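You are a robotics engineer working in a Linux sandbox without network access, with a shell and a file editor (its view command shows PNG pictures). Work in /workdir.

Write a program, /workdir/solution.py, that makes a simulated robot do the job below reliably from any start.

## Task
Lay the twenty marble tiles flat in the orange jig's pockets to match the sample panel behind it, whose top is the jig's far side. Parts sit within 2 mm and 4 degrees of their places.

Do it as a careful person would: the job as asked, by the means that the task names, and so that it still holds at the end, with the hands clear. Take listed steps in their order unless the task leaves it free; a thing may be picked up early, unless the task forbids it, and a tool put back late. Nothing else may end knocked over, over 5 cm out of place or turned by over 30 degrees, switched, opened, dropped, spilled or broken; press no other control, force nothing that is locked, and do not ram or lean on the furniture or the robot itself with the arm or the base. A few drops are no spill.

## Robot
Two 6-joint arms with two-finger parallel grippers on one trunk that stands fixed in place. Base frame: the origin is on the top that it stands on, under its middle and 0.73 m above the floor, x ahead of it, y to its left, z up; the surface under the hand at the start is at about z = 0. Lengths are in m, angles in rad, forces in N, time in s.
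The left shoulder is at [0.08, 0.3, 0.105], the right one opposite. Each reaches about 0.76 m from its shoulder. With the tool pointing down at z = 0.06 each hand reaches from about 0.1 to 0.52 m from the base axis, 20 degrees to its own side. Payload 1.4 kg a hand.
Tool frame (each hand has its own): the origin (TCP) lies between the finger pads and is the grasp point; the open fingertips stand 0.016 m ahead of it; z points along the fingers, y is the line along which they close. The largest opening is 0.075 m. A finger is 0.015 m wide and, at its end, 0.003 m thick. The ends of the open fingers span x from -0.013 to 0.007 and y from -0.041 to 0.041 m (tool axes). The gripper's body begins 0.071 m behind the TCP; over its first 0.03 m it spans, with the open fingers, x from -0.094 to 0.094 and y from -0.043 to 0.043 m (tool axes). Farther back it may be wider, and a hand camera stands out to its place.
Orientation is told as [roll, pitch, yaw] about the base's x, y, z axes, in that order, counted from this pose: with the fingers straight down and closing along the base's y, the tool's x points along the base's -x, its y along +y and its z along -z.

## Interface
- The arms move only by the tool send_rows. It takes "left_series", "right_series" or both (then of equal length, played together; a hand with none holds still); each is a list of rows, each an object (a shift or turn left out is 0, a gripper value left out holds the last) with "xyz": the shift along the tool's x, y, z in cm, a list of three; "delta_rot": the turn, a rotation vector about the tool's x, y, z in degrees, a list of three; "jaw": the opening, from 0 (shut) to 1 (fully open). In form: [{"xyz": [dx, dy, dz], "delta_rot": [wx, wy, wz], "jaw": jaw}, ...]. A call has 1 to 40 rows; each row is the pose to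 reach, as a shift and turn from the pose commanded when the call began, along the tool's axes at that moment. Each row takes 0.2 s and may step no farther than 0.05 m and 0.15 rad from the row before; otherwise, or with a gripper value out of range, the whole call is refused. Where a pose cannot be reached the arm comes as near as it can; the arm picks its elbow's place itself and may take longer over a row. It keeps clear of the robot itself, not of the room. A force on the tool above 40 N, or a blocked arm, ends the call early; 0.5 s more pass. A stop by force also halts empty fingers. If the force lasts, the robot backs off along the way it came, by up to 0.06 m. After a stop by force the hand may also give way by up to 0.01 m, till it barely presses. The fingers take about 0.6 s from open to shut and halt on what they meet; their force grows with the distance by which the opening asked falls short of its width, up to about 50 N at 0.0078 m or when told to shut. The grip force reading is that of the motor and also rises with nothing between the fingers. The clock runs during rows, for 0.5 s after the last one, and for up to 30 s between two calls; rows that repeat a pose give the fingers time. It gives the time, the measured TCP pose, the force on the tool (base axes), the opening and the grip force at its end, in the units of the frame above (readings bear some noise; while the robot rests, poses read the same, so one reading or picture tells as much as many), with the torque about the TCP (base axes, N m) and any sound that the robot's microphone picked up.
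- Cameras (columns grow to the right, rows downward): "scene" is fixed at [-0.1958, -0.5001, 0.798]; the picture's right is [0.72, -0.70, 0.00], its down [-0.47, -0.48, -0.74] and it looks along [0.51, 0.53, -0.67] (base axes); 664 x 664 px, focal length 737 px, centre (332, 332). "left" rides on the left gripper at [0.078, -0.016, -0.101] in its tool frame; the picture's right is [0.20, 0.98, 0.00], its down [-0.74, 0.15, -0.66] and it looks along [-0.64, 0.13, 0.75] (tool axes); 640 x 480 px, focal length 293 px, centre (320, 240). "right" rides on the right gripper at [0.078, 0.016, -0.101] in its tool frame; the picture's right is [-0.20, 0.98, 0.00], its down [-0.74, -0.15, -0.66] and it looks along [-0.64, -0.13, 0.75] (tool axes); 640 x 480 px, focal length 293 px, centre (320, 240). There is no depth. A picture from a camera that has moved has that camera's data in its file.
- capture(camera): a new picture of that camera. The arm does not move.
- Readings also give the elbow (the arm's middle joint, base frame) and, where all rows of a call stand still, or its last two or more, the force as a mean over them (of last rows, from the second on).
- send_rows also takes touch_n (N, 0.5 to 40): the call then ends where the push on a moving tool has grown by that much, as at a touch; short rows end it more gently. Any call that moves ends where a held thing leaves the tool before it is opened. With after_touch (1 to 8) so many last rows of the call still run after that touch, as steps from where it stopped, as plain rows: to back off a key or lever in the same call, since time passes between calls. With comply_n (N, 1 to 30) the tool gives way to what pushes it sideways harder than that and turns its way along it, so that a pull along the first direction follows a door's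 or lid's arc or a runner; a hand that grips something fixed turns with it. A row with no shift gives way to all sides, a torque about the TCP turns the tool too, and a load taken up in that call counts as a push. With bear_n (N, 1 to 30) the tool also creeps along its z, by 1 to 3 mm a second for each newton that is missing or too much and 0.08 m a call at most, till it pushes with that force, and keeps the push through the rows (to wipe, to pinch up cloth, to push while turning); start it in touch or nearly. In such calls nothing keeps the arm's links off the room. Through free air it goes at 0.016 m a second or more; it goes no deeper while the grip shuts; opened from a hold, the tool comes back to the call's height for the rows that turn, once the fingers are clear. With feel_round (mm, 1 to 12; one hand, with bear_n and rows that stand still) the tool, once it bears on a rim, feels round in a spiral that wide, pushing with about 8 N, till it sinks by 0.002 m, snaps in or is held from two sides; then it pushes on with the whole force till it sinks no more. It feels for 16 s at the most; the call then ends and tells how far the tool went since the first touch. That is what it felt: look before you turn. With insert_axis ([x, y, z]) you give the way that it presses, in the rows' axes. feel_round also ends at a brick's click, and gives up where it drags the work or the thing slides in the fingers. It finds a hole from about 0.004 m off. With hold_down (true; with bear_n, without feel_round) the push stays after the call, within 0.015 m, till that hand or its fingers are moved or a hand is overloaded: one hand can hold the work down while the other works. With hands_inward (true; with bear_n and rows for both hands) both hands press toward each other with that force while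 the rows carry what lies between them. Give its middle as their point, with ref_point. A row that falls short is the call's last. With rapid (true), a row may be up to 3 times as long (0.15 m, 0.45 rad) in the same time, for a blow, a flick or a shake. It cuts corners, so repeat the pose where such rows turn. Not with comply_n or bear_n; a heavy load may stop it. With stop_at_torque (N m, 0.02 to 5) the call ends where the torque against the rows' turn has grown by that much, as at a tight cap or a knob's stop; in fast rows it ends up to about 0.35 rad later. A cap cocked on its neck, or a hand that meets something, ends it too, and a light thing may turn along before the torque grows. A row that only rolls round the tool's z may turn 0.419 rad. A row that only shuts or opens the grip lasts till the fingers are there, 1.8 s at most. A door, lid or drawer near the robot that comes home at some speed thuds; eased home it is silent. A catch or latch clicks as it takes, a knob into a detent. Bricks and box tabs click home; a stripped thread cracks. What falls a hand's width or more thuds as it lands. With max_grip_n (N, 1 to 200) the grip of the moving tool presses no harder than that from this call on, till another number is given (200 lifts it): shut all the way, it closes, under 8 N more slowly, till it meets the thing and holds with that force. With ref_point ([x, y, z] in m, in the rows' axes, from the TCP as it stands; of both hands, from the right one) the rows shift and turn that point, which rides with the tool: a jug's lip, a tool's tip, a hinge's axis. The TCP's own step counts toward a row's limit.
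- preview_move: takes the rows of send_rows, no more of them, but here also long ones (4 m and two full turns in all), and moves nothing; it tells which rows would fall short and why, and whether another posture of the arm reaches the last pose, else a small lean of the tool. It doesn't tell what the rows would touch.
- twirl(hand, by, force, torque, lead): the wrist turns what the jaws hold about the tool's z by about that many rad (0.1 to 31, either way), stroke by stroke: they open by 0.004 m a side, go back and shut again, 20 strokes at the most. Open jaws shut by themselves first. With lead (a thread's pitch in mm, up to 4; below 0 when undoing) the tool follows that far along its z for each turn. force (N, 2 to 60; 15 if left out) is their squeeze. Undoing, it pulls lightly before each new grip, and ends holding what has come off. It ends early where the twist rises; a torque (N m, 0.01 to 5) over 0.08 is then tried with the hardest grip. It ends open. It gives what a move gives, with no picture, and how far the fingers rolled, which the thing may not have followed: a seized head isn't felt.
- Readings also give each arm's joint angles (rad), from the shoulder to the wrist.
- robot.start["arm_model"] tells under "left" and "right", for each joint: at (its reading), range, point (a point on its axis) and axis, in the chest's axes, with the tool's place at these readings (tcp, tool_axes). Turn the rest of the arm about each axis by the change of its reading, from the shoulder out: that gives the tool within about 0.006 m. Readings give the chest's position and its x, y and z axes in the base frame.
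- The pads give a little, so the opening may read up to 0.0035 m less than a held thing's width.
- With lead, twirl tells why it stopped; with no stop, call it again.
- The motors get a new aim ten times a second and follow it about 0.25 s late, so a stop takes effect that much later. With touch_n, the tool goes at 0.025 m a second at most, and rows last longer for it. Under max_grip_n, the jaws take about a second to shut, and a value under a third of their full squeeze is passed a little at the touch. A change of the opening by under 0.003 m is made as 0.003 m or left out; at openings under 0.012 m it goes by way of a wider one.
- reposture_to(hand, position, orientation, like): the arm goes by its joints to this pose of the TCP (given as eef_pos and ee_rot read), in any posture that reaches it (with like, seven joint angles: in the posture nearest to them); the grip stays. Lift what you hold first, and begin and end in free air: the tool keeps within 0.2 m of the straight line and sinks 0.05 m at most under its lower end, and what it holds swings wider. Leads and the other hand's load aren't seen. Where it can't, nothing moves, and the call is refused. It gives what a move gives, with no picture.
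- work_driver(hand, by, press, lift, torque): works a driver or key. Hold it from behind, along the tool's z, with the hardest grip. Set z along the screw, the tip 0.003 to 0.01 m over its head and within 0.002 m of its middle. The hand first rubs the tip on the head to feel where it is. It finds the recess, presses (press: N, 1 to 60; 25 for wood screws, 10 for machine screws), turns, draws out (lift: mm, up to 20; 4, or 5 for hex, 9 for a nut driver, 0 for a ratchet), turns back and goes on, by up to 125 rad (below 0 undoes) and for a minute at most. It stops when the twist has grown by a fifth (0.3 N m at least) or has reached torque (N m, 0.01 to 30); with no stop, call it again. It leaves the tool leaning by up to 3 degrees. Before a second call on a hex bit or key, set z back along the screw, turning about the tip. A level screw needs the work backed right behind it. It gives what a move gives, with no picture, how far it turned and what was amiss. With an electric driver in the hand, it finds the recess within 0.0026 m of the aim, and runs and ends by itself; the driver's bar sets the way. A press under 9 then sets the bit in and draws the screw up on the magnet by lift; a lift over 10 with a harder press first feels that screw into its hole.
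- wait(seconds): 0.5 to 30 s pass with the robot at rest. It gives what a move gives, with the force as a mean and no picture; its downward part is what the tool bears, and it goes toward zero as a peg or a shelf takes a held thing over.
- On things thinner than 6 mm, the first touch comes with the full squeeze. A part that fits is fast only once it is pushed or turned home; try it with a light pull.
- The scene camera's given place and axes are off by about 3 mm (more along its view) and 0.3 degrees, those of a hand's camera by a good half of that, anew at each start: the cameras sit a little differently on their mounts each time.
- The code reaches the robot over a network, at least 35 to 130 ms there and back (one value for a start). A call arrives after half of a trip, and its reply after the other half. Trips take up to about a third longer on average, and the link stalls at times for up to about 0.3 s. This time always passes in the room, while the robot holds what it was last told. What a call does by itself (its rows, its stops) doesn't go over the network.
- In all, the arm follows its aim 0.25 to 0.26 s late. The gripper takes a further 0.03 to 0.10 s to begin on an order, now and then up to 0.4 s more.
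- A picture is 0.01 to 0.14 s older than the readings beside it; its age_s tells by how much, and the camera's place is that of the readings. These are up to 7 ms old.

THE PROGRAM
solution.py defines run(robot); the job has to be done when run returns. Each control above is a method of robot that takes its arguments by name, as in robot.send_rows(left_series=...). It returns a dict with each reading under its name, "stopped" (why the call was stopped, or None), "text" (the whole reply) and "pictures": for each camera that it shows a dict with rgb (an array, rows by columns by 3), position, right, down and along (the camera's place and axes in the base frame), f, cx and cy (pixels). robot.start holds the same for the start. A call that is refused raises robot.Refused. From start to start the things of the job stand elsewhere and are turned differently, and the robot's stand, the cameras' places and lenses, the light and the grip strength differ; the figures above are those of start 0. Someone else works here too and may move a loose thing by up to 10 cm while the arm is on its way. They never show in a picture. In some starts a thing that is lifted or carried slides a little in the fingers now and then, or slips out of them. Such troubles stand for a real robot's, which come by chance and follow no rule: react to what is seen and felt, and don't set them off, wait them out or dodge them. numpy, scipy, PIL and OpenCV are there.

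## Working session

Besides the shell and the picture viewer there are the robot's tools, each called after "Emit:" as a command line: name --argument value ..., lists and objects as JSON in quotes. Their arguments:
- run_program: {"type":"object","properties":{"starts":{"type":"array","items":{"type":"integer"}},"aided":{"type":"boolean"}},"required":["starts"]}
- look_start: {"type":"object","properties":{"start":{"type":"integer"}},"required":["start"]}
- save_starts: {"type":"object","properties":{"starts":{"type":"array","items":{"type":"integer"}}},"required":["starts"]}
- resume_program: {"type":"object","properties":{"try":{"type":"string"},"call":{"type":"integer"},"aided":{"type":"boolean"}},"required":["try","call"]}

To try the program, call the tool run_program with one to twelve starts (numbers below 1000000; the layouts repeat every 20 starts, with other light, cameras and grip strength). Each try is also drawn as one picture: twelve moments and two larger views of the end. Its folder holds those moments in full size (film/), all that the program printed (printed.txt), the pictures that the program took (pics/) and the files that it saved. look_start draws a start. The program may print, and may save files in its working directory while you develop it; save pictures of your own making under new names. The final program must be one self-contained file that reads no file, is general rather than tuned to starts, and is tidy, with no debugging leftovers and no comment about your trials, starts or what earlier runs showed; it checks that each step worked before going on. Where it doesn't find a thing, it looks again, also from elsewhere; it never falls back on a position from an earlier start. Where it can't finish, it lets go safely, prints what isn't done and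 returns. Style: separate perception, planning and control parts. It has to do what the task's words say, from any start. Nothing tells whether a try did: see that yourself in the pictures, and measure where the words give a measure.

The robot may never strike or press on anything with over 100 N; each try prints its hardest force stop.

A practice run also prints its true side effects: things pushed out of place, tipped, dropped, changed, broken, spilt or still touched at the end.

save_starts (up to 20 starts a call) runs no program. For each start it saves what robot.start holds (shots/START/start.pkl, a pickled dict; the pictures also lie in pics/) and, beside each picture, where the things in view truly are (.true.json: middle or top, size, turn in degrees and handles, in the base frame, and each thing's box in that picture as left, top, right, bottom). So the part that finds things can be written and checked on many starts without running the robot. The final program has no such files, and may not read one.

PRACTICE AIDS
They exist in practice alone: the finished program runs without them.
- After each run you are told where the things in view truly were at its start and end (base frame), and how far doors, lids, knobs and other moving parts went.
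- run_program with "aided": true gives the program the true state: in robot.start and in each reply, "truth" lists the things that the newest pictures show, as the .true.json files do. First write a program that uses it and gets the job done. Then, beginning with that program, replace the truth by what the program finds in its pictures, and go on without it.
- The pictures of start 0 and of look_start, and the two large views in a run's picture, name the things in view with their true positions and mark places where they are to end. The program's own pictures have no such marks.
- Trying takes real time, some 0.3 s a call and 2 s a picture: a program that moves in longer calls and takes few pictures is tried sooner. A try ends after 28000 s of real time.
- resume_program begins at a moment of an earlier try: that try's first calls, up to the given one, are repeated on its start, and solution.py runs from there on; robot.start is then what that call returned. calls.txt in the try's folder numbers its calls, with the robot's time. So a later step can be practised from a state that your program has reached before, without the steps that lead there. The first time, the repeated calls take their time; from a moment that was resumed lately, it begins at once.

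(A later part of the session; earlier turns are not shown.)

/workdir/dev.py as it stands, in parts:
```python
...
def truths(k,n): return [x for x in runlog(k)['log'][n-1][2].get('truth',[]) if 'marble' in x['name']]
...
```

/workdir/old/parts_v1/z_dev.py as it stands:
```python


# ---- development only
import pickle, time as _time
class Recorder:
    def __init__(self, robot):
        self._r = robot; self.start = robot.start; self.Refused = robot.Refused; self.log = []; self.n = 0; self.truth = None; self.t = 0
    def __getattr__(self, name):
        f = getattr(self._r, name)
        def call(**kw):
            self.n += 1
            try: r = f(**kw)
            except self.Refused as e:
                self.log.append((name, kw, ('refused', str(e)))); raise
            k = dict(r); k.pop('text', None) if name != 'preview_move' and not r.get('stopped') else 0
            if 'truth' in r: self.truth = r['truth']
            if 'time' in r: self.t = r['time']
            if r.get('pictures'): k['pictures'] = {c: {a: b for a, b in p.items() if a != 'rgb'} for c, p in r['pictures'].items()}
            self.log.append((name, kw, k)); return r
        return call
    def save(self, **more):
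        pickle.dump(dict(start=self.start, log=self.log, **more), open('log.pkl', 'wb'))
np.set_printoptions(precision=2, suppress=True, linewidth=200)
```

```bash
cd /workdir; cat parts/g_job.py
```

```text
MOST_STEPS, MOST_SETBACKS, MOST_RUBS = 220, 45, 3
PRESS_DEPTH = 6 * MM


class Job:
    """The work, step by step; each step looks at how it went."""

    def __init__(self, robot):
        self.robot = robot
        self.hands = {side: Hand(robot, side) for side in SIDES}
        self.bench = self.planner = self.pocket = self.aim = None
        self.active, self.parked, self.setbacks = "left", set(), 0
        self.fallen, self.mislaid = [], []

    def note_setback(self, setback):
        """A fallen tile is to be looked for; any other failure counts against the pose that the hand was making for."""
        print(f"Setback: {setback}")
        self.setbacks += 1
        if isinstance(setback, Slip):
            self.fallen.append(setback.tile)
        elif self.aim:
            self.planner.shunned.append(self.aim)
        self.aim = None

    # ---- Moving

    def rise(self, hand):
        if hand.squeezes and not hand.load:
            hand.release(10 * MM)
        goal = self.planner.hover(hand, hand.pose)
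        if goal[2, 3] - hand.pose[2, 3] > 6 * MM:
            hand.shift(goal, 8 * MM)

    def follow_route(self, hand, goal, opening=None):
        self.rise(hand)
        route = self.planner.route(hand, goal)
        if route is None:
            raise Setback(f"the {hand.side} hand has no clear way")
        hand.move(paced(route, 30 * MM), None if hand.load else opening)

    def park(self, *sides):
        for side in sides:
            if side not in self.parked:
                self.follow_route(self.hands[side], self.planner.parking[side], MAX_OPENING)
                self.parked.add(side)

    def park_both(self):
        self.park(self.active, other_side(self.active))

    def travel(self, hand, goal, opening=MAX_OPENING):
        """Brings a hand over the goal, with the other one out of its way."""
        self.aim = hand.side, goal
        self.park(other_side(hand.side))
        self.active = hand.side
        self.parked.discard(hand.side)
        self.follow_route(hand, self.planner.hover(hand, goal), opening)

    # ---- Looking

    def robot_spheres(self, looking=None):
        arms = [arm_spheres(side, hand.pose)[HAND_SPHERES.stop if side == looking else 0:] for side, hand in self.hands.items()]
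        return np.concatenate([MAST] + arms)

    def look(self, hand):
        """Takes in a picture from the hand's camera; returns its view and the loose tiles that it measured."""
        view = hand.view_of(hand.capture())
        view.cover_solids(self.bench.fixtures, self.robot_spheres(hand.side))
        held = hand.load_in_world() if hand.load else None
        if held:
            place_held(view, held, hand.in_base_axes(SLIDE_SPREAD))
        measured = self.bench.study(view, held)
        if measured is None:
            raise Setback(f"the {hand.side} camera's picture doesn't match the jig")
        hand.learn(view, held)
        self.bench.weigh_laid(view, held)
        return view, measured

    def tour(self, action, target, distance, count, sides=SIDES, direction=(0, 0, -1)):
        """Brings a camera to one viewpoint of the target after another, and yields what action(hand) gives there."""
        eyes = []
        for _ in range(count):
            viewpoint = self.planner.viewpoint(sides, target, distance, direction, eyes)
            if viewpoint is None:
                return
            hand, pose = self.hands[viewpoint[0]], viewpoint[1]
            eyes.append(apply(pose, hand.mount[:3, 3]))
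            try:
                self.travel(hand, pose)
                yield action(hand)
            except Setback as setback:
                self.note_setback(setback)

    def scene_view(self, reply=None):
        """The scene camera's view, and the spheres round the robot at that time."""
        picture = (reply or self.robot.capture(camera="scene"))["pictures"]["scene"]
        return View(picture, stated_pose(picture), spread(*[1e-6] * 6)), self.robot_spheres()

    def study_scene(self, view, spheres):
        if self.bench.pattern is None:
            self.bench.pattern = read_panel(view, self.bench.jig)[0]
        view.cover_solids(self.bench.fixtures, spheres)
        self.bench.study(view)

    # ---- Getting to know the bench

    def survey(self):
        scenes = [self.scene_view(self.robot.start)]
        jig, support = find_jig(scenes[0][0])
        for radius in (0.22, 0.34):
            if support < 0.7:
                self.uncover_bench(scenes[0][0].eye, radius)
                scenes.append(self.scene_view())
                jig, support = max((jig, support), find_jig(scenes[-1][0]), key=lambda found: found[1])
        if support < 0.2:
            raise Setback("the jig can't be found")
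        self.bench = Bench(jig)
        self.planner = Planner(self.bench, self.hands)
        self.park_both()
        for scene in scenes + [self.scene_view()]:
            self.study_scene(*scene)
        for side in SIDES[::-1]:
            for distance in (0.26, 0.2):
                if not any(self.tour(self.calibrate, jig[:3, 3], distance, 5, [side])):
                    raise Setback(f"the {side} camera can't make out the jig")
        facing = jig[:3, :3] @ turn_y(30 * DEG)[:, 0]
        if self.bench.pattern is None and not any(self.tour(self.read_sample, apply(jig, PANEL_MIDDLE), 0.32, 6, SIDES, facing)):
            raise Setback("the sample panel can't be read")

    def uncover_bench(self, eye, radius):
        """Draws the arms in; the one that the scene camera looks over is swung aside."""
        for side, hand in self.hands.items():
            start = joint_angles(side, hand.pose)
            drawn_in = joint_angles(side, folded_pose(side, start[0], radius))
            aside = np.r_[OUTWARD[side] * 70 * DEG if OUTWARD[side] * eye[1] > 0.3 else start[0], drawn_in[1:]]
            hand.move(paced(joint_axes(side, np.r_[np.linspace(start, drawn_in, 20), np.linspace(drawn_in, aside, 20)])[2], 30 * MM))

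    def calibrate(self, hand):
        """Learns where the hand truly is from a view of the empty jig; False if the jig doesn't show."""
        picture = hand.capture()
        hand.check_mount(picture)
        view = hand.view_of(picture)
        if not align_with_jig(view, self.bench.jig):
            return False
        hand.learn(view, None)
        return True

    def read_sample(self, hand):
        self.bench.pattern = read_panel(hand.view_of(hand.capture()), self.bench.jig)[0]
        return self.bench.pattern is not None

    # ---- Finding tiles

    def looks_round(self):
        """Looks for loose tiles, ever more thoroughly, and yields after each look."""
        for afresh in (False, True):
            self.park_both()
            self.bench.bare &= not afresh
            self.study_scene(*self.scene_view())
            yield
            visited = []
            while (spot := self.bench.unseen_spot(visited)) is not None:
                visited.append(spot)
                yield any(self.tour(self.look, spot, 0.22, 2))
            while self.mislaid:
                tile = self.mislaid.pop()
                yield self.bench.lacks(tile.colour) and self.hunt(tile, 0.13)

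    def hunt(self, lost, reach):
        """Looks from up to three sides for a tile that was last known near here, however it lies; tells if it was found."""
        known, views, spot = self.bench.tiles(), [], np.r_[lost.xy, TILE_HEIGHT]
        for view, measured in self.tour(self.look, spot, 0.15 + reach, 3):
            if any(tile.colour == lost.colour and np.linalg.norm(tile.xy - lost.xy) < reach
                   and not any(same_place(tile, other) for other in known) for tile in measured):
                return True
            views.append(view)
            stray = find_stray(views, lost.colour, spot, reach, self.bench.jig, self.bench.tiles()) if len(views) > 1 else None
            if stray and stray.match > 0.35:
                self.bench.add_stray(stray)
                return True
        return False

    def recover(self, hand):
        """Lifts the hand well clear of a tile that has fallen, and finds that tile."""
        lost = self.fallen.pop()
        self.mislaid.append(lost)
        hand.shift(raised(hand.pose, max(0.09 - lowest(hand.pose, hand.outline()), 5 * MM)), 8 * MM)
        if self.hunt(lost, 0.075):
            self.mislaid.remove(lost)

    def sight(self, hand, tile):
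        """The tile as the hand's camera now measures it."""
        for seen in self.look(hand)[1]:
            if seen.colour == tile.colour and same_place(seen, tile):
                seen.pose = max(seen.alike(seen.pose), key=lambda pose: pose[:3, 0] @ tile.pose[:3, 0])
                return seen
        self.bench.loose = [other for other in self.bench.loose if not same_place(other, tile)]
        self.mislaid.append(tile)
        raise Setback(f"a {tile.colour} tile isn't where it was")

    # ---- Moving a tile

    def pick(self, move):
        hand, width = self.hands[move.side], grip_width(move.tile, move.grasp)
        self.travel(hand, move.tile.pose @ move.grasp, width + 2 * FINGER_ROOM)
        tile = self.sight(hand, move.tile)
        goal = tile.pose @ move.grasp
        if not np.isfinite(self.planner.finger_cost(tile, move.grasp[None, None]) + self.planner.work_cost(hand.side, goal[None])):
            raise Setback(f"there is no room to take a {tile.colour} tile this way")
        hand.settle(raised(goal, 18 * MM), 2.5 * MM, 8 * MM)
        for tries in range(3):
            hand.settle(goal, 2 * MM, 1.5 * MM)
            tile = self.sight(hand, tile)
            goal = tile.pose @ move.grasp
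            hand.settle(goal, 1.5 * MM, 0.7 * MM)
            hand.set_opening(0)
            gripped = hand.grips(width)
            if gripped and (tries == 2 or hand.miss(goal)[1] < (1.1 if move.by_rim else 3) * MM):
                break
            hand.set_opening(width + 2 * FINGER_ROOM)
            if not gripped:
                raise Setback(f"the fingers didn't get hold of a {tile.colour} tile")
        hand.take(tile)
        self.bench.loose.remove(tile)
        self.pocket = move.pocket
        self.rise(hand)

    def deliver(self, hand):
        """Lays the held tile, or else puts it down where it can be taken better."""
        place = self.planner.pocket_place(hand, self.pocket) if hand.load.match > POOR_MATCH else None
        if place is None:
            self.put_down(hand)
        else:
            self.lay(hand, place)

    def put_down(self, hand):
        place = self.planner.ground_place(hand, self.pocket)
        if place is None:
            self.study_scene(*self.scene_view())
            raise Setback("there is no room to put a tile down")
        self.travel(hand, place @ inverse(hand.load.pose))
        self.look(hand)
        tile = hand.load.moved_to(place, None)
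        if any(other.distance(tile.corners()).min() < 8 * MM or same_place(other, tile) for other in self.bench.loose):
            raise Setback("a place on the bench is no longer free")
        hand.settle(raised(place, 4 * MM) @ inverse(hand.load.pose), 3 * MM, 2 * MM)
        hand.shift(raised(place, -0.5 * MM) @ inverse(hand.load.pose), 3 * MM, touching=True)
        tile.pose[:2, 3] = (hand.pose @ hand.load.pose)[:2, 3]
        (self.bench.loose if place[2, 2] > 0.9 else self.fallen).append(tile)
        hand.release(10 * MM)
        self.rise(hand)

    def load_miss(self, hand, goal):
        """How far sideways a new picture has the held tile from this pose."""
        self.look(hand)
        if hand.load.match <= POOR_MATCH:
            raise Setback("the held tile can't be made out")
        return hand.miss(goal @ inverse(hand.load.pose))[0]

    def line_up(self, hand, place):
        """Holds the tile just over its pocket's ribs, as exactly as the camera can tell."""
        over = raised(place, RIB_TOP - FLOOR + 3.5 * MM)
        for _ in range(3):
            hand.settle(over @ inverse(hand.load.pose), 0.7 * MM, 1.7 * MM)
            if self.load_miss(hand, over) < 0.9 * MM:
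                return

    def ease_in(self, hand, place):
        """Lowers the tile into the pocket with a small circling; tells whether it sank between the ribs."""
        goal = raised(place, -1 * MM) @ inverse(hand.load.pose)
        circle = make_pose(position=turn_z(np.linspace(0, 2 * np.pi, 9))[:, :, 0] * 1.6 * MM) @ goal
        hand.move([*paced([hand.pose, goal], 3 * MM), goal, *circle, goal], touching=True)
        return (hand.pose @ hand.load.pose)[2, 3] - place[2, 3] < 4.2 * MM

    def lay(self, hand, place):
        self.travel(hand, place @ inverse(hand.load.pose))
        self.load_miss(hand, place)
        hand.settle(raised(place, TILE_HEIGHT + 6 * MM) @ inverse(hand.load.pose), 1.3 * MM, 4 * MM)
        for tries in range(3):
            self.line_up(hand, place)
            if self.ease_in(hand, place):
                break
        self.bench.mark_laid(self.pocket)
        hand.release(3.8 * MM)
        self.leave_tile(hand)

    def leave_tile(self, hand):
        hand.shift(raised(hand.pose, 12 * MM), 5 * MM)
        hand.shift(raised(hand.pose, 16 * MM), opening=MAX_OPENING)
        self.look(hand)

    # ---- Sliding a tile under the fingertips

    def press_along(self, hand, press, steps):
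        """Presses the fingertips on a tile's top, and takes them through these nudges."""
        hand.shift(raised(press, 12 * MM), opening=PRESS_OPENING)
        hand.settle(raised(press, 5 * MM), 2 * MM, 2 * MM)
        pressed = raised(press, -PRESS_DEPTH)
        hand.move([*paced([hand.pose, pressed], 3 * MM), pressed, *nudge(pressed, steps)], touching=True)

    def drag(self, drag):
        hand = self.hands[drag.side]
        self.travel(hand, drag.tile.pose @ drag.press)
        tile = self.sight(hand, drag.tile)
        self.press_along(hand, tile.pose @ drag.press, np.linspace(0, np.r_[drag.shift, 0, 0, 0], 13))
        tile.pose = make_pose(position=drag.shift) @ tile.pose
        self.leave_tile(hand)

    def rub_home(self, tile):
        """Rubs a tile that hangs on a rib toward its place, and round there, so that it drops in."""
        cost, side, press = self.planner.press_on(tile)
        tile.rubs += 1
        if not np.isfinite(cost):
            raise Setback(f"a {tile.colour} tile in the jig is out of reach")
        hand = self.hands[side]
        self.travel(hand, tile.pose @ press)
        self.look(hand)
        way, angles = difference(tile.pose, tile.likeliest) * [1, 1, 0, 0, 0, 1], np.linspace(0, 4 * np.pi, 21)
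        steps = np.c_[turn_z(np.arctan2(way[1], way[0]) + angles)[:, :, 0] * 4 * MM, np.outer(np.sin(1.5 * angles), [0, 0, 4 * DEG])]
        self.press_along(hand, nudge(tile.pose, -way) @ press, np.r_[way + steps, [way]])
        tile.forget()
        self.leave_tile(hand)

    # ---- Checking the laid tiles

    def make_sure(self, tile):
        """Looks at a laid tile from other sides till it is plain how it lies."""
        views = self.tour(self.look, tile.pose[:3, 3], 0.18, 3)
        while abs(tile.seating) < PLAIN_SEATING and not tile.is_missing and next(views, None):
            pass

    def inspect(self):
        """Judges all laid tiles afresh."""
        for tile in self.bench.laid.values():
            tile.forget()
        list(self.tour(self.look, self.bench.jig[:3, 3], 0.21, 3))
        for tile in self.bench.laid.values():
            self.make_sure(tile)

    def faults(self):
        return [pocket for pocket, tile in self.bench.laid.items()
                if tile.is_missing or tile.seating < (0 if tile.rubs < MOST_RUBS else -PLAIN_SEATING)]

    def mend(self, pocket):
        tile = self.bench.laid[pocket]
        self.make_sure(tile)
        if pocket not in self.faults():
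            return
        if tile.is_missing:
            self.fallen.append(self.bench.laid.pop(pocket))
        elif tile.rubs < MOST_RUBS:
            self.rub_home(tile)
        else:
            self.bench.loose.append(self.bench.laid.pop(pocket).moved_to(tile.likeliest, None))

    # ---- The whole job

    def step(self):
        """Does the next piece of work; False when nothing more can be done."""
        hand = self.hands[self.active]
        if hand.load:
            self.deliver(hand)
        elif self.fallen:
            self.recover(hand)
        elif self.faults():
            self.mend(self.faults()[0])
        elif not self.bench.empty_pockets():
            self.inspect()
            return bool(self.faults())
        elif (move := self.planner.next_move(self.active)) is None:
            return any(self.planner.next_move(self.active) or self.faults() for _ in self.looks_round())
        elif isinstance(move, Drag):
            self.drag(move)
        else:
            self.pick(move)
        return True

    def work(self):
        self.survey()
        for _ in range(MOST_STEPS):
            try:
                if self.setbacks > MOST_SETBACKS or not self.step():
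                    return
            except Setback as setback:
                self.note_setback(setback)

    def finish(self):
        """Puts down what is still held and takes both hands out of the way."""
        for _ in range(4 if self.planner else 0):
            try:
                if self.hands[self.active].load:
                    self.put_down(self.hands[self.active])
                return self.park_both()
            except Setback as setback:
                self.note_setback(setback)

    def undone(self):
        if self.bench is None or self.bench.pattern is None:
            return ["no tile is laid"]
        return [f"no {self.bench.pattern[pocket]} tile lies flat in the pocket at row {pocket[0] + 1}, column {pocket[1] + 1}"
                for pocket in self.bench.empty_pockets() + self.faults()]


def run(robot):
    job = Job(robot)
    try:
        job.work()
    except Setback as setback:
        print(f"Stopped: {setback}")
    job.finish()
    print("\n".join(f"Not done: {what}" for what in job.undone()) or "All twenty tiles lie in their pockets.")
```

```bash
cd /workdir; cat parts/z_dev.py parts/zz_stress.py dev.py sub.py; ls; ls runs
```

```text
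# ---- development only
import pickle, time as _time, traceback
class Recorder:
    def __init__(self, robot):
        self._r = robot; self.start = robot.start; self.Refused = robot.Refused; self.log = []; self.n = 0; self.truth = None; self.t = 0
    def __getattr__(self, name):
        f = getattr(self._r, name)
        def call(**kw):
            self.n += 1
            try: r = f(**kw)
            except self.Refused as e:
                self.log.append((name, kw, ('refused', str(e)))); raise
            k = dict(r); k.pop('text', None) if name != 'preview_move' and not r.get('stopped') else 0
            if 'truth' in r: self.truth = r['truth']
            if 'time' in r: self.t = r['time']
            if r.get('pictures'): k['pictures'] = {c: {a: b for a, b in p.items() if a != 'rgb'} for c, p in r['pictures'].items()}
            self.log.append((name, kw, k)); return r
        return call
np.set_printoptions(precision=2, suppress=True, linewidth=200)
_D = dict(states={}, rec=None, lays=0, picks=0)
def _say(*a): print(f"[{_D['rec'].n} {_D['rec'].t:.0f}s]", *a, flush=True)
def _u(step): return np.round(np.r_[step[:3] / MM, step[3:] / DEG], 1).tolist()
def _pk(t): return (t.colour, t.pose.copy(), t.prior, t.support, t.seen, t.size)
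def _wrap(cls, name, before=None, after=None):
    f = getattr(cls, name)
    def g(self, *a, **k):
        c = before(self, *a, **k) if before else None
        r = f(self, *a, **k)
        if after: after(self, c, r, *a, **k)
        return r
    setattr(cls, name, g)
def _study_before(b, view, held=None, *a, **k):
    H = _D['job'].hands[_D['job'].active]
    _D['states'][_D['rec'].n] = dict(prior=view.prior, jig=b.jig, loose=[_pk(t) for t in b.loose], laid={p: _pk(t) for p, t in b.laid.items()},
        held=_pk(H.load_in_world()) if held else None, hands={s: dict(mount=h.mount, opening=h.opening, pose=h.pose) for s, h in _D['job'].hands.items()}, pattern=b.pattern)
def _study_after(b, c, r, view, held=None, *a, **k):
    s = _D['states'][_D['rec'].n]; s['pose'] = view.pose
    _say('   look inn', _u(difference(view.pose, view.prior[0])), 'jig %d/%.2f' % pooled_support([view] + list(b.laid.values())),
         'meas', None if r is None else len(r), 'loose', len(b.loose),
         (f'held {held.support:.2f}/{held.match:.2f} ' + str(_u(difference(view.prior[0] @ inverse(view.pose) @ held.pose, s['held'][1])))
          + (' SLID' if not np.allclose(held.prior[0], s['held'][1]) else '')) if held else '')
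_wrap(Bench, 'study', _study_before, _study_after)
def _doubts(b): return ' '.join('%d:%+.1f%s' % (POCKETS.index(p), t.seating, 'M' if t.is_missing else '') for p, t in b.laid.items() if t.seating < PLAIN_SEATING or t.is_missing)
_wrap(Bench, 'weigh_laid', None, lambda b, c, r, *a: _doubts(b) and _say('     doubt', _doubts(b)))
def _tile(t): return '%s %s %s yaw %d tilt %d' % (t.colour, np.round(np.array(t.size) / MM).astype(int).tolist(), t.pose[:3, 3].round(3).tolist(), round(yaw_of(t.pose) / DEG), round(np.arccos(min(t.pose[2, 2], 1)) / DEG))
_wrap(Job, 'pick', lambda j, m: _say('PICK', m.side, _tile(m.tile), 'w', round(grip_width(m.tile, m.grasp) / MM),
      'tilt', round(np.arccos(-m.grasp[2, 2]) / DEG), 'rim', m.by_rim, 'pocket', POCKETS.index(m.pocket)))
_wrap(Job, 'lay', lambda j, h, *a: _say('LAY', POCKETS.index(j.pocket)), lambda j, c, r, h, *a: _say('  laid', len(j.bench.laid), 'seating %.1f' % j.bench.laid[j.pocket].seating, _u(difference(j.bench.laid[j.pocket].likeliest, j.bench.laid[j.pocket].pose))))
_wrap(Job, 'put_down', None, lambda j, c, r, h: _say('PUT', _tile((j.fallen or j.bench.loose)[-1])))
_wrap(Job, 'drag', lambda j, d: _say('DRAG', d.side, _tile(d.tile), d.shift, 'tilt', round(np.arccos(-d.press[2, 2]) / DEG)))
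_wrap(Job, 'rub_home', lambda j, t: _say('RUB', _tile(t), '%.1f' % t.seating, _u(difference(t.likeliest, t.pose))), lambda j, c, r, t: _say('  rubbed %.1f' % t.seating, _u(difference(t.likeliest, t.pose))))
_wrap(Job, 'hunt', lambda j, t, r: _say('HUNT', _tile(t), r), lambda j, c, r, *a: _say('  hunted', r))
_wrap(Job, 'inspect', lambda j: _say('INSPECT'), lambda j, c, r: _say('  inspected', ' '.join('%.0f' % j.bench.laid[p].seating for p in POCKETS)))
_wrap(Job, 'ease_in', lambda j, h, p: _say('  ease from', _u(difference(h.pose @ h.load.pose, p))), lambda j, c, r, h, p: _say('  eased', r, _u(difference(h.pose @ h.load.pose, p))))
_wrap(Job, 'looks_round', lambda j: _say('SEARCH', [_tile(t) for t in j.bench.loose]))
_wrap(Job, 'survey', None, lambda j, c, r: _say('SURVEYED', j.bench.jig[:2, 3].round(4), round(yaw_of(j.bench.jig) / DEG, 2), ''.join(c[0] for c in j.bench.pattern.values()), len(j.bench.loose)))
_wrap(Job, '__init__', lambda j, r: _D.update(job=j))
_wrap(Hand, 'check_mount', None, lambda h, c, r, p: h.mount_quality < 9 and _say('   mount', h.side, round(h.mount_quality, 2), _u(difference(h.mount, h.stated_mount))))
_wrap(Calibration, 'learn', lambda c, m, v: _say('   align inn', _u(difference(v.pose, v.prior[0])), v.seen, round(v.support, 2)) if _D['rec'].n not in _D['states'] else 0)
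_wrap(Setback, '__init__', lambda s, *a: _say('SETBACK', *a))
_find_stray = find_stray
def find_stray(views, *a):
    t0 = _time.process_time(); t = _find_stray(views, *a); _say('   stray', len(views), t and (_tile(t), round(t.match, 2)), 'cpu %.1f' % (_time.process_time() - t0)); return t
_run = run
def run(robot):
    rec = _D['rec'] = Recorder(robot); t0 = _time.process_time()
    try: _run(rec)
    except Exception: traceback.print_exc(); print(traceback.format_exc())
    finally:
        _say('END cpu', round(_time.process_time() - t0))
        pickle.dump(dict(start=rec.start, log=rec.log, states=_D['states']), open('log.pkl', 'wb'))
_OFF = {2: (0, 3, 0), 3: (3, 0, 0), 4: (0, 0, 7), 7: (2.5, 2.5, 0), 9: (0, -3, 0), 12: (-3, 0, 0), 14: (0, 2.5, 4), 17: (0, -2.5, 0), 19: (2.5, 0, 0), 22: (0, 2.5, 0)}
_DROP = {5: (0, 0, 0), 10: (12, 9, 20), 15: (-20, 14, 40), 20: (6, -5, 10)}
_ease, _miss, _lay = Job.ease_in, Job.load_miss, Job.lay
def _lay2(j, h, p):
    _D['lays'] += 1; _D['first'] = True; return _lay(j, h, p)
def _ease2(j, h, p):
    if _D['lays'] not in _OFF: return _ease(j, h, p)
    x, y, a = _OFF[_D['lays']]; _say('  FORCED OFFSET', x, y, a)
    q = p @ make_pose(turn_z(a * DEG), (x * MM, y * MM, 0))
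    h.settle(raised(q, 8 * MM) @ inverse(h.load.pose), 0.7 * MM, 1.5 * MM); return True
def _miss2(j, h, p):
    if _D['lays'] in _DROP and _D.pop('first', 0):
        x, y, a = _DROP[_D['lays']]; _say('  FORCED DROP', x, y, a)
        h.shift(nudge(h.pose, np.array([x * MM, y * MM, 0, 0, 0, a * DEG]))); h.set_opening(h.opening + 12 * MM)
    return _miss(j, h, p)
Job.lay, Job.ease_in, Job.load_miss = _lay2, _ease2, _miss2
import glob, json, pickle, sys, time
_src=''.join(open(f).read() for f in sorted(glob.glob('/workdir/parts/[a-y]_*.py')))
open('/workdir/v/all.py','w').write(_src)
exec(compile(_src,'/workdir/v/all.py','exec'))
np.set_printoptions(precision=2,suppress=True,linewidth=200)
def load(fn):
    p=json.load(open(fn[:-4]+'.json')); p={k:np.array(v) if isinstance(v,list) else v for k,v in p.items()}
    p['rgb']=cv2.imread(fn)[...,::-1].copy(); return p
def start(s): return pickle.load(open(f'/workdir/shots/{s}/start.pkl','rb'))
def truth(s): return json.load(open(f'/workdir/shots/{s}/pics/000_scene.true.json'))['things']
def nominal(S):
    s=1 if S=='left' else -1
    T=np.eye(4); R=np.array([[0.2030*s,-0.7386,-0.6429],[0.9792,0.1531*s,0.1332*s],[0,-0.6565,0.7543]])
    U,_,V=np.linalg.svd(R); T[:3,:3]=U@V; T[:3,3]=[0.0776,-0.016*s,-0.1003]; return T
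def canvas(view,k=1):
    im=np.clip(view.rgb[...,::-1],0,255).astype('u1')
    return cv2.resize(im,None,fx=k,fy=k,interpolation=cv2.INTER_CUBIC)
def draw_tile(im,view,t,k=1,col=(255,0,255)):
    c=(view.project(t.corners())+.5)*k-.5
    for i in range(8):
        for b in(1,2,4):
            if not i&b and (i&1 or b==1 or True):
                cv2.line(im,tuple(np.clip(c[i]*16,-1e5,1e5).astype(int)),tuple(np.clip(c[i|b]*16,-1e5,1e5).astype(int)),col if (i&1) else tuple(int(x*.6) for x in col),1,cv2.LINE_AA,4)
def draw_jig(im,view,jig,k=1,col=(255,255,0)):
    for s in RIBS:
        c=(view.project(apply(jig,s))+.5)*k-.5
        cv2.line(im,tuple(np.clip(c[0]*16,-1e5,1e5).astype(int)),tuple(np.clip(c[1]*16,-1e5,1e5).astype(int)),col,1,cv2.LINE_AA,4)
def labels(view):
    im=np.zeros(view.rgb.shape,'f4')
    for n,c in dict(green=(0,200,0),yellow=(0,255,255),red=(0,0,255),white=(255,255,255),orange=(0,130,255),wood=(90,60,40)).items():
        im+=view.colours[n][...,None]*np.array(c,'f4')
    return np.clip(im*(.3+.7*view.clear[...,None]),0,255).astype('u1')
def sheet(ims,n,fn='/workdir/v/a.png'):
    ims=list(ims)
    while len(ims)%n: ims.append(np.zeros_like(ims[0]))
    cv2.imwrite(fn,np.vstack([np.hstack(ims[i:i+n]) for i in range(0,len(ims),n)]))
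def picmap(run,log):
    fs=sorted((f for f in glob.glob(run+'/pics/*.png') if not f.split('/')[-1].startswith('000')),key=lambda f:int(f.split('/')[-1].split('_')[0]))
    ns=[i+1 for i,(n,kw,r) in enumerate(log) if n=='capture']
    return dict(zip(ns,fs))
_runs={}
def runlog(k):
    if k not in _runs:
        run=sorted(glob.glob('/workdir/runs/%03d_*%s'%(int(str(k).split(':')[0]),'start'+str(k).split(':')[1] if ':' in str(k) else '')))[0]; L=pickle.load(open(run+'/log.pkl','rb')); L['pm']=picmap(run,L['log']); _runs[k]=L
    return _runs[k]
def unpk(p):
    t=Tile(p[0],p[1].copy(),p[2][1],p[5] if len(p)>5 else None); t.prior=p[2]; t.support,t.seen=p[3:5]; return t
def restore(k,n):
    """bench, view, held as they were before the study of call n"""
    L=runlog(k); s=L['states'][n]; name,kw,r=L['log'][n-1]; cam=kw['camera']
    pic=dict(r['pictures'][cam]); pic['rgb']=cv2.imread(L['pm'][n])[...,::-1].copy()
    b=Bench(s['jig']); b.pattern=s['pattern']; b.loose=[unpk(p) for p in s['loose']]; [b.mark_laid(k) for k in s['laid']]
    v=View(pic,*s['prior']); H=s['hands']
    if cam!='scene': v.cover_hand(H[cam]['mount'],H[cam]['opening'])
    v.cover_solids(b.fixtures,np.concatenate([MAST]+[arm_spheres(S,h['pose'])[HAND_SPHERES.stop if S==cam else 0:] for S,h in H.items()]))
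    return b,v,(unpk(s['held']) if s['held'] else None),s,cam
def truths(k,n): return [x for x in runlog(k)['log'][n-1][2].get('truth',[]) if 'marble' in x['name']]
def crop(view,t,others=(),top=False,K=5,R=70,radius=1.5,label=''):
    im=canvas(view,K); draw_tile(im,view,t,K)
    m=measure_tile(view,t,list(others),top,radius)
    if m is not None:
        miss,_=edge_terms(view,*m[:3])
        for p,w,e in zip(m[1],m[3],miss): cv2.circle(im,tuple(((p+.5)*K-.5).astype(int)),2,(0,0,255) if w<=.2 else (0,255,255) if abs(e)>.9 else (255,0,0),-1)
    c=(view.project(t.pose[:3,3])*K).astype(int); im=cv2.copyMakeBorder(im,R*K,R*K,R*K,R*K,0)
    im=im[c[1]:c[1]+2*R*K,c[0]:c[0]+2*R*K].copy(); cv2.putText(im,f'{label} {t.seen}/{t.support:.2f}',(5,20),0,.7,(255,0,255),2); return im
def sub(p,*pairs):
    p='/workdir/parts/'+p; s=open(p).read()
    for a,b in zip(pairs[::2],pairs[1::2]):
        assert s.count(a)==1,(p,a,s.count(a)); s=s.replace(a,b)
    open(p,'w').write(s)
colst.py
dev.py
ex1.py
exbase.py
fit004.pkl
jerr.py
jig0.py
jig1.py
jig2.py
kin.py
kin0.py
old
parts
pics
plot0.py
rect.py
runs
shots
showlog.py
solution.py
start0
sub.py
t1.py
t10.py
t11.py
t12.py
t13.py
t14.py
t15.py
t16.py
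t17.py
t18.py
t19.py
t2.py
t20.py
t21.py
t22.py
t23.py
t24.py
t25.py
t26.py
t27.py
t28.py
t29.py
t3.py
t30.py
t4.py
t5.py
t6.py
t7.py
t8.py
t9.py
tips.py
tips2.py
v
002_start1
003_start17
004_start17
005_start17
006_start17
007_start17
008_start17
009_start17
010_start17
011_start3
012_start19
012_start6
```

```bash
cd /workdir; cat t27.py | head -60; grep -n "HUNT\|hunted\|stray\|FORCED DROP\|slipped" runs/012_start6/printed.txt | grep -v "^[0-9]*:Setback" | head -90; python -c "
from dev import *
print(truths('12:6',353)[:3])"
```

```text
# held tile: global search on every look of a run
from dev import *
k=int(sys.argv[1]); L=runlog(k); last=None
for n,s in L['states'].items():
    if not s['held']: continue
    b,v,h,s,cam=restore(k,n); H=s['hands'][cam]
    if H['opening']<.01: continue
    tool=H['pose']; axes=np.kron(np.eye(2),tool[:3,:3]); others=list(b.laid.values())+b.loose
    def tf(p): return np.round(axes.T@difference(p,h.prior[0])/np.r_[[MM]*3,[DEG]*3],1)
    cov=axes@spread(2.5*MM,.5*MM,2.5*MM,.5*DEG,3*DEG,.5*DEG)@axes.T
    t0=time.time(); merit=lambda P: evidence(v,h,P,[])[0]
    p,m=best_pose(merit,poses_round(h.prior[0],cov,1200),cov/9); t1=time.time()-t0
    e0,most=evidence(v,h,h.prior[0][None],[])
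    h2=unpk(s['held']); b.study(v,h2); old=v.prior[0]@inverse(v.pose)@h2.pose
    v.pose=v.prior[0]
    key=np.round((inverse(tool)@h.prior[0])[:3,3]*1e5).tolist()
    if key!=last: print(h.colour,cam,round(H['opening']*1000)); last=key
    print('  ',n,tf(p),'m %.1f prior %.1f most %.1f'%(m,e0[0],most[0]),'| old',tf(old),'%.2f m %.1f'%(h2.support,merit(old[None])[0]),'t %.2f'%t1)
32:[57 99s] SETBACK a green tile slipped out of the fingers
34:[58 101s] HUNT green [57, 27, 15] [0.282, 0.072, 0.047] yaw 0 tilt 1 0.075
38:[62 110s]    stray 2 ('green [57, 27, 15] [0.284, 0.088, 0.021] yaw 8 tilt 2', np.float64(0.59)) cpu 4.8
39:[62 110s]   hunted True
97:[150 274s] HUNT white [57, 27, 15] [0.355, 0.116, 0.015] yaw 90 tilt 0 0.075
100:[154 285s]    stray 2 ('white [57, 27, 15] [0.356, 0.115, 0.021] yaw 122 tilt 5', np.float64(0.59)) cpu 14.1
101:[154 285s]   hunted True
106:[163 315s]   FORCED DROP 0 0 0
107:[165 317s] SETBACK a white tile slipped out of the fingers
109:[166 319s] HUNT white [57, 27, 15] [0.357, 0.117, 0.052] yaw 90 tilt 0 0.075
112:[170 332s]    stray 2 ('white [57, 27, 15] [0.356, 0.116, 0.018] yaw 89 tilt 13', np.float64(0.69)) cpu 17.0
113:[170 332s]   hunted True
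219:[346 600s]   FORCED DROP 12 9 20
220:[348 603s] SETBACK a green tile slipped out of the fingers
222:[349 605s] HUNT green [57, 27, 15] [0.294, 0.079, 0.048] yaw 20 tilt 0 0.075
225:[353 618s]    stray 2 ('green [57, 27, 15] [0.28, 0.071, 0.016] yaw 0 tilt 1', np.float64(0.4)) cpu 36.6
226:[353 618s]   hunted True
308:[500 905s]   FORCED DROP -20 14 40
309:[502 908s] SETBACK a white tile slipped out of the fingers
311:[503 910s] HUNT white [57, 27, 15] [0.261, -0.005, 0.047] yaw 40 tilt 1 0.075
316:[507 924s]    stray 2 ('white [57, 27, 15] [0.226, 0.01, 0.011] yaw 90 tilt 15', np.float64(0.64)) cpu 10.1
317:[507 924s]   hunted True
339:[550 1004s] SETBACK a green tile slipped out of the fingers
341:[551 1006s] HUNT green [57, 27, 15] [0.434, 0.186, 0.055] yaw 96 tilt 2 0.075
343:[553 1012s]   hunted True
385:[639 1131s]   FORCED DROP 6 -5 10
386:[641 1133s] SETBACK a green tile slipped out of the fingers
388:[642 1135s] HUNT green [57, 27, 15] [0.374, -0.023, 0.045] yaw -170 tilt 0 0.075
393:[646 1149s]    stray 2 ('green [57, 27, 15] [0.371, -0.023, 0.019] yaw 9 tilt 10', np.float64(0.52)) cpu 23.3
394:[646 1149s]   hunted True
447:[790 1353s] SETBACK a white tile slipped out of the fingers
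449:[791 1355s] HUNT white [57, 27, 15] [0.266, 0.022, 0.047] yaw -92 tilt 0 0.075
452:[795 1366s]    stray 2 ('white [57, 27, 15] [0.276, 0.012, 0.031] yaw 78 tilt 1', np.float64(0.72)) cpu 30.6
453:[795 1366s]   hunted True
469:[837 1455s] SETBACK a green tile slipped out of the fingers
471:[838 1457s] HUNT green [57, 27, 15] [0.261, -0.08, 0.043] yaw 17 tilt 0 0.075
473:[840 1460s]   hunted True
513:[905 1562s] HUNT green [57, 27, 15] [0.265, 0.116, 0.015] yaw 90 tilt 0 0.075
516:[909 1576s]    stray 2 ('green [57, 27, 15] [0.302, 0.069, 0.031] yaw 166 tilt 0', np.float64(0.54)) cpu 49.5
517:[909 1576s]   hunted True
714:[1392 2295s] HUNT red [27, 27, 15] [0.655, 0.249, 0.008] yaw 10 tilt 0 0.13
717:[1395 2303s]   hunted True
773:[1477 2444s] HUNT green [57, 27, 15] [0.38, -0.039, 0.007] yaw 180 tilt 0 0.13
776:[1481 2454s]    stray 2 ('green [57, 27, 15] [0.366, -0.047, 0.015] yaw 167 tilt 23', np.float64(0.56)) cpu 77.4
777:[1481 2454s]   hunted True
807:[1525 2544s] HUNT green [57, 27, 15] [0.371, -0.023, 0.019] yaw 8 tilt 9 0.13
811:[1529 2558s]    stray 2 ('green [57, 27, 15] [0.359, 0.022, 0.032] yaw 89 tilt 2', np.float64(0.37)) cpu 116.3
812:[1529 2558s]   hunted True
826:[1548 2622s] HUNT green [57, 27, 15] [0.359, 0.022, 0.032] yaw 89 tilt 2 0.13
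829:[1553 2640s]    stray 2 ('green [57, 27, 15] [0.368, -0.016, 0.031] yaw 0 tilt 1', np.float64(0.54)) cpu 166.2
830:[1553 2640s]   hunted True
844:[1571 2696s] HUNT green [57, 27, 15] [0.368, -0.016, 0.031] yaw 0 tilt 1 0.13
847:[1575 2710s]    stray 2 ('green [57, 27, 15] [0.369, -0.018, 0.031] yaw 1 tilt 1', np.float64(0.41)) cpu 120.5
848:[1575 2710s]   hunted True
862:[1593 2770s] HUNT green [57, 27, 15] [0.369, -0.018, 0.031] yaw 1 tilt 1 0.13
865:[1597 2784s]    stray 2 ('green [57, 27, 15] [0.358, 0.023, 0.031] yaw 89 tilt 2', np.float64(0.39)) cpu 117.1
866:[1597 2784s]   hunted True
880:[1616 2848s] HUNT green [57, 27, 15] [0.358, 0.023, 0.031] yaw 89 tilt 2 0.13
883:[1621 2867s]    stray 2 ('green [57, 27, 15] [0.368, -0.016, 0.031] yaw 0 tilt 1', np.float64(0.54)) cpu 165.5
884:[1621 2867s]   hunted True
898:[1639 2924s] HUNT green [57, 27, 15] [0.368, -0.016, 0.031] yaw 0 tilt 1 0.13
901:[1643 2938s]    stray 2 ('green [57, 27, 15] [0.369, -0.019, 0.031] yaw 1 tilt 1', np.float64(0.41)) cpu 112.1
902:[1643 2938s]   hunted True
916:[1661 2995s] HUNT green [57, 27, 15] [0.369, -0.019, 0.031] yaw 1 tilt 1 0.13
919:[1665 3009s]    stray 2 ('green [57, 27, 15] [0.369, -0.019, 0.032] yaw 0 tilt 3', np.float64(0.42)) cpu 105.8
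920:[1665 3009s]   hunted True
934:[1684 3072s] HUNT green [57, 27, 15] [0.369, -0.019, 0.032] yaw 0 tilt 3 0.13
937:[1688 3086s]    stray 2 ('green [57, 27, 15] [0.358, 0.022, 0.03] yaw 89 tilt 4', np.float64(0.41)) cpu 79.7
938:[1688 3086s]   hunted True
952:[1707 3147s] HUNT green [57, 27, 15] [0.358, 0.022, 0.03] yaw 89 tilt 4 0.13
955:[1712 3166s]    stray 2 ('green [57, 27, 15] [0.368, -0.016, 0.031] yaw 0 tilt 2', np.float64(0.54)) cpu 133.8
956:[1712 3166s]   hunted True
970:[1731 3232s] HUNT green [57, 27, 15] [0.368, -0.016, 0.031] yaw 0 tilt 2 0.13
973:[1735 3246s]    stray 2 ('green [57, 27, 15] [0.369, -0.017, 0.03] yaw 0 tilt 10', np.float64(0.49)) cpu 95.7
974:[1735 3246s]   hunted True
[{'name': 'white marble tile', 'centre': [0.378, 0.065, 0.016], 'size': [0.057, 0.027, 0.015], 'yaw': 1.0, 'tilt': 0, 'foot_top_z': [0.008, 0.023]}, {'name': 'white marble tile', 'centre': [0.364, -0.219, 0.008], 'size': [0.057, 0.027, 0.015], 'yaw': -90.0, 'tilt': 0, 'foot_top_z': [0.0, 0.015]}, {'name': 'green marble tile', 'centre': [0.3, 0.075, 0.031], 'size': [0.057, 0.027, 0.015], 'yaw': -160.0, 'tilt': 0, 'foot_top_z': [0.023, 0.038]}]
```

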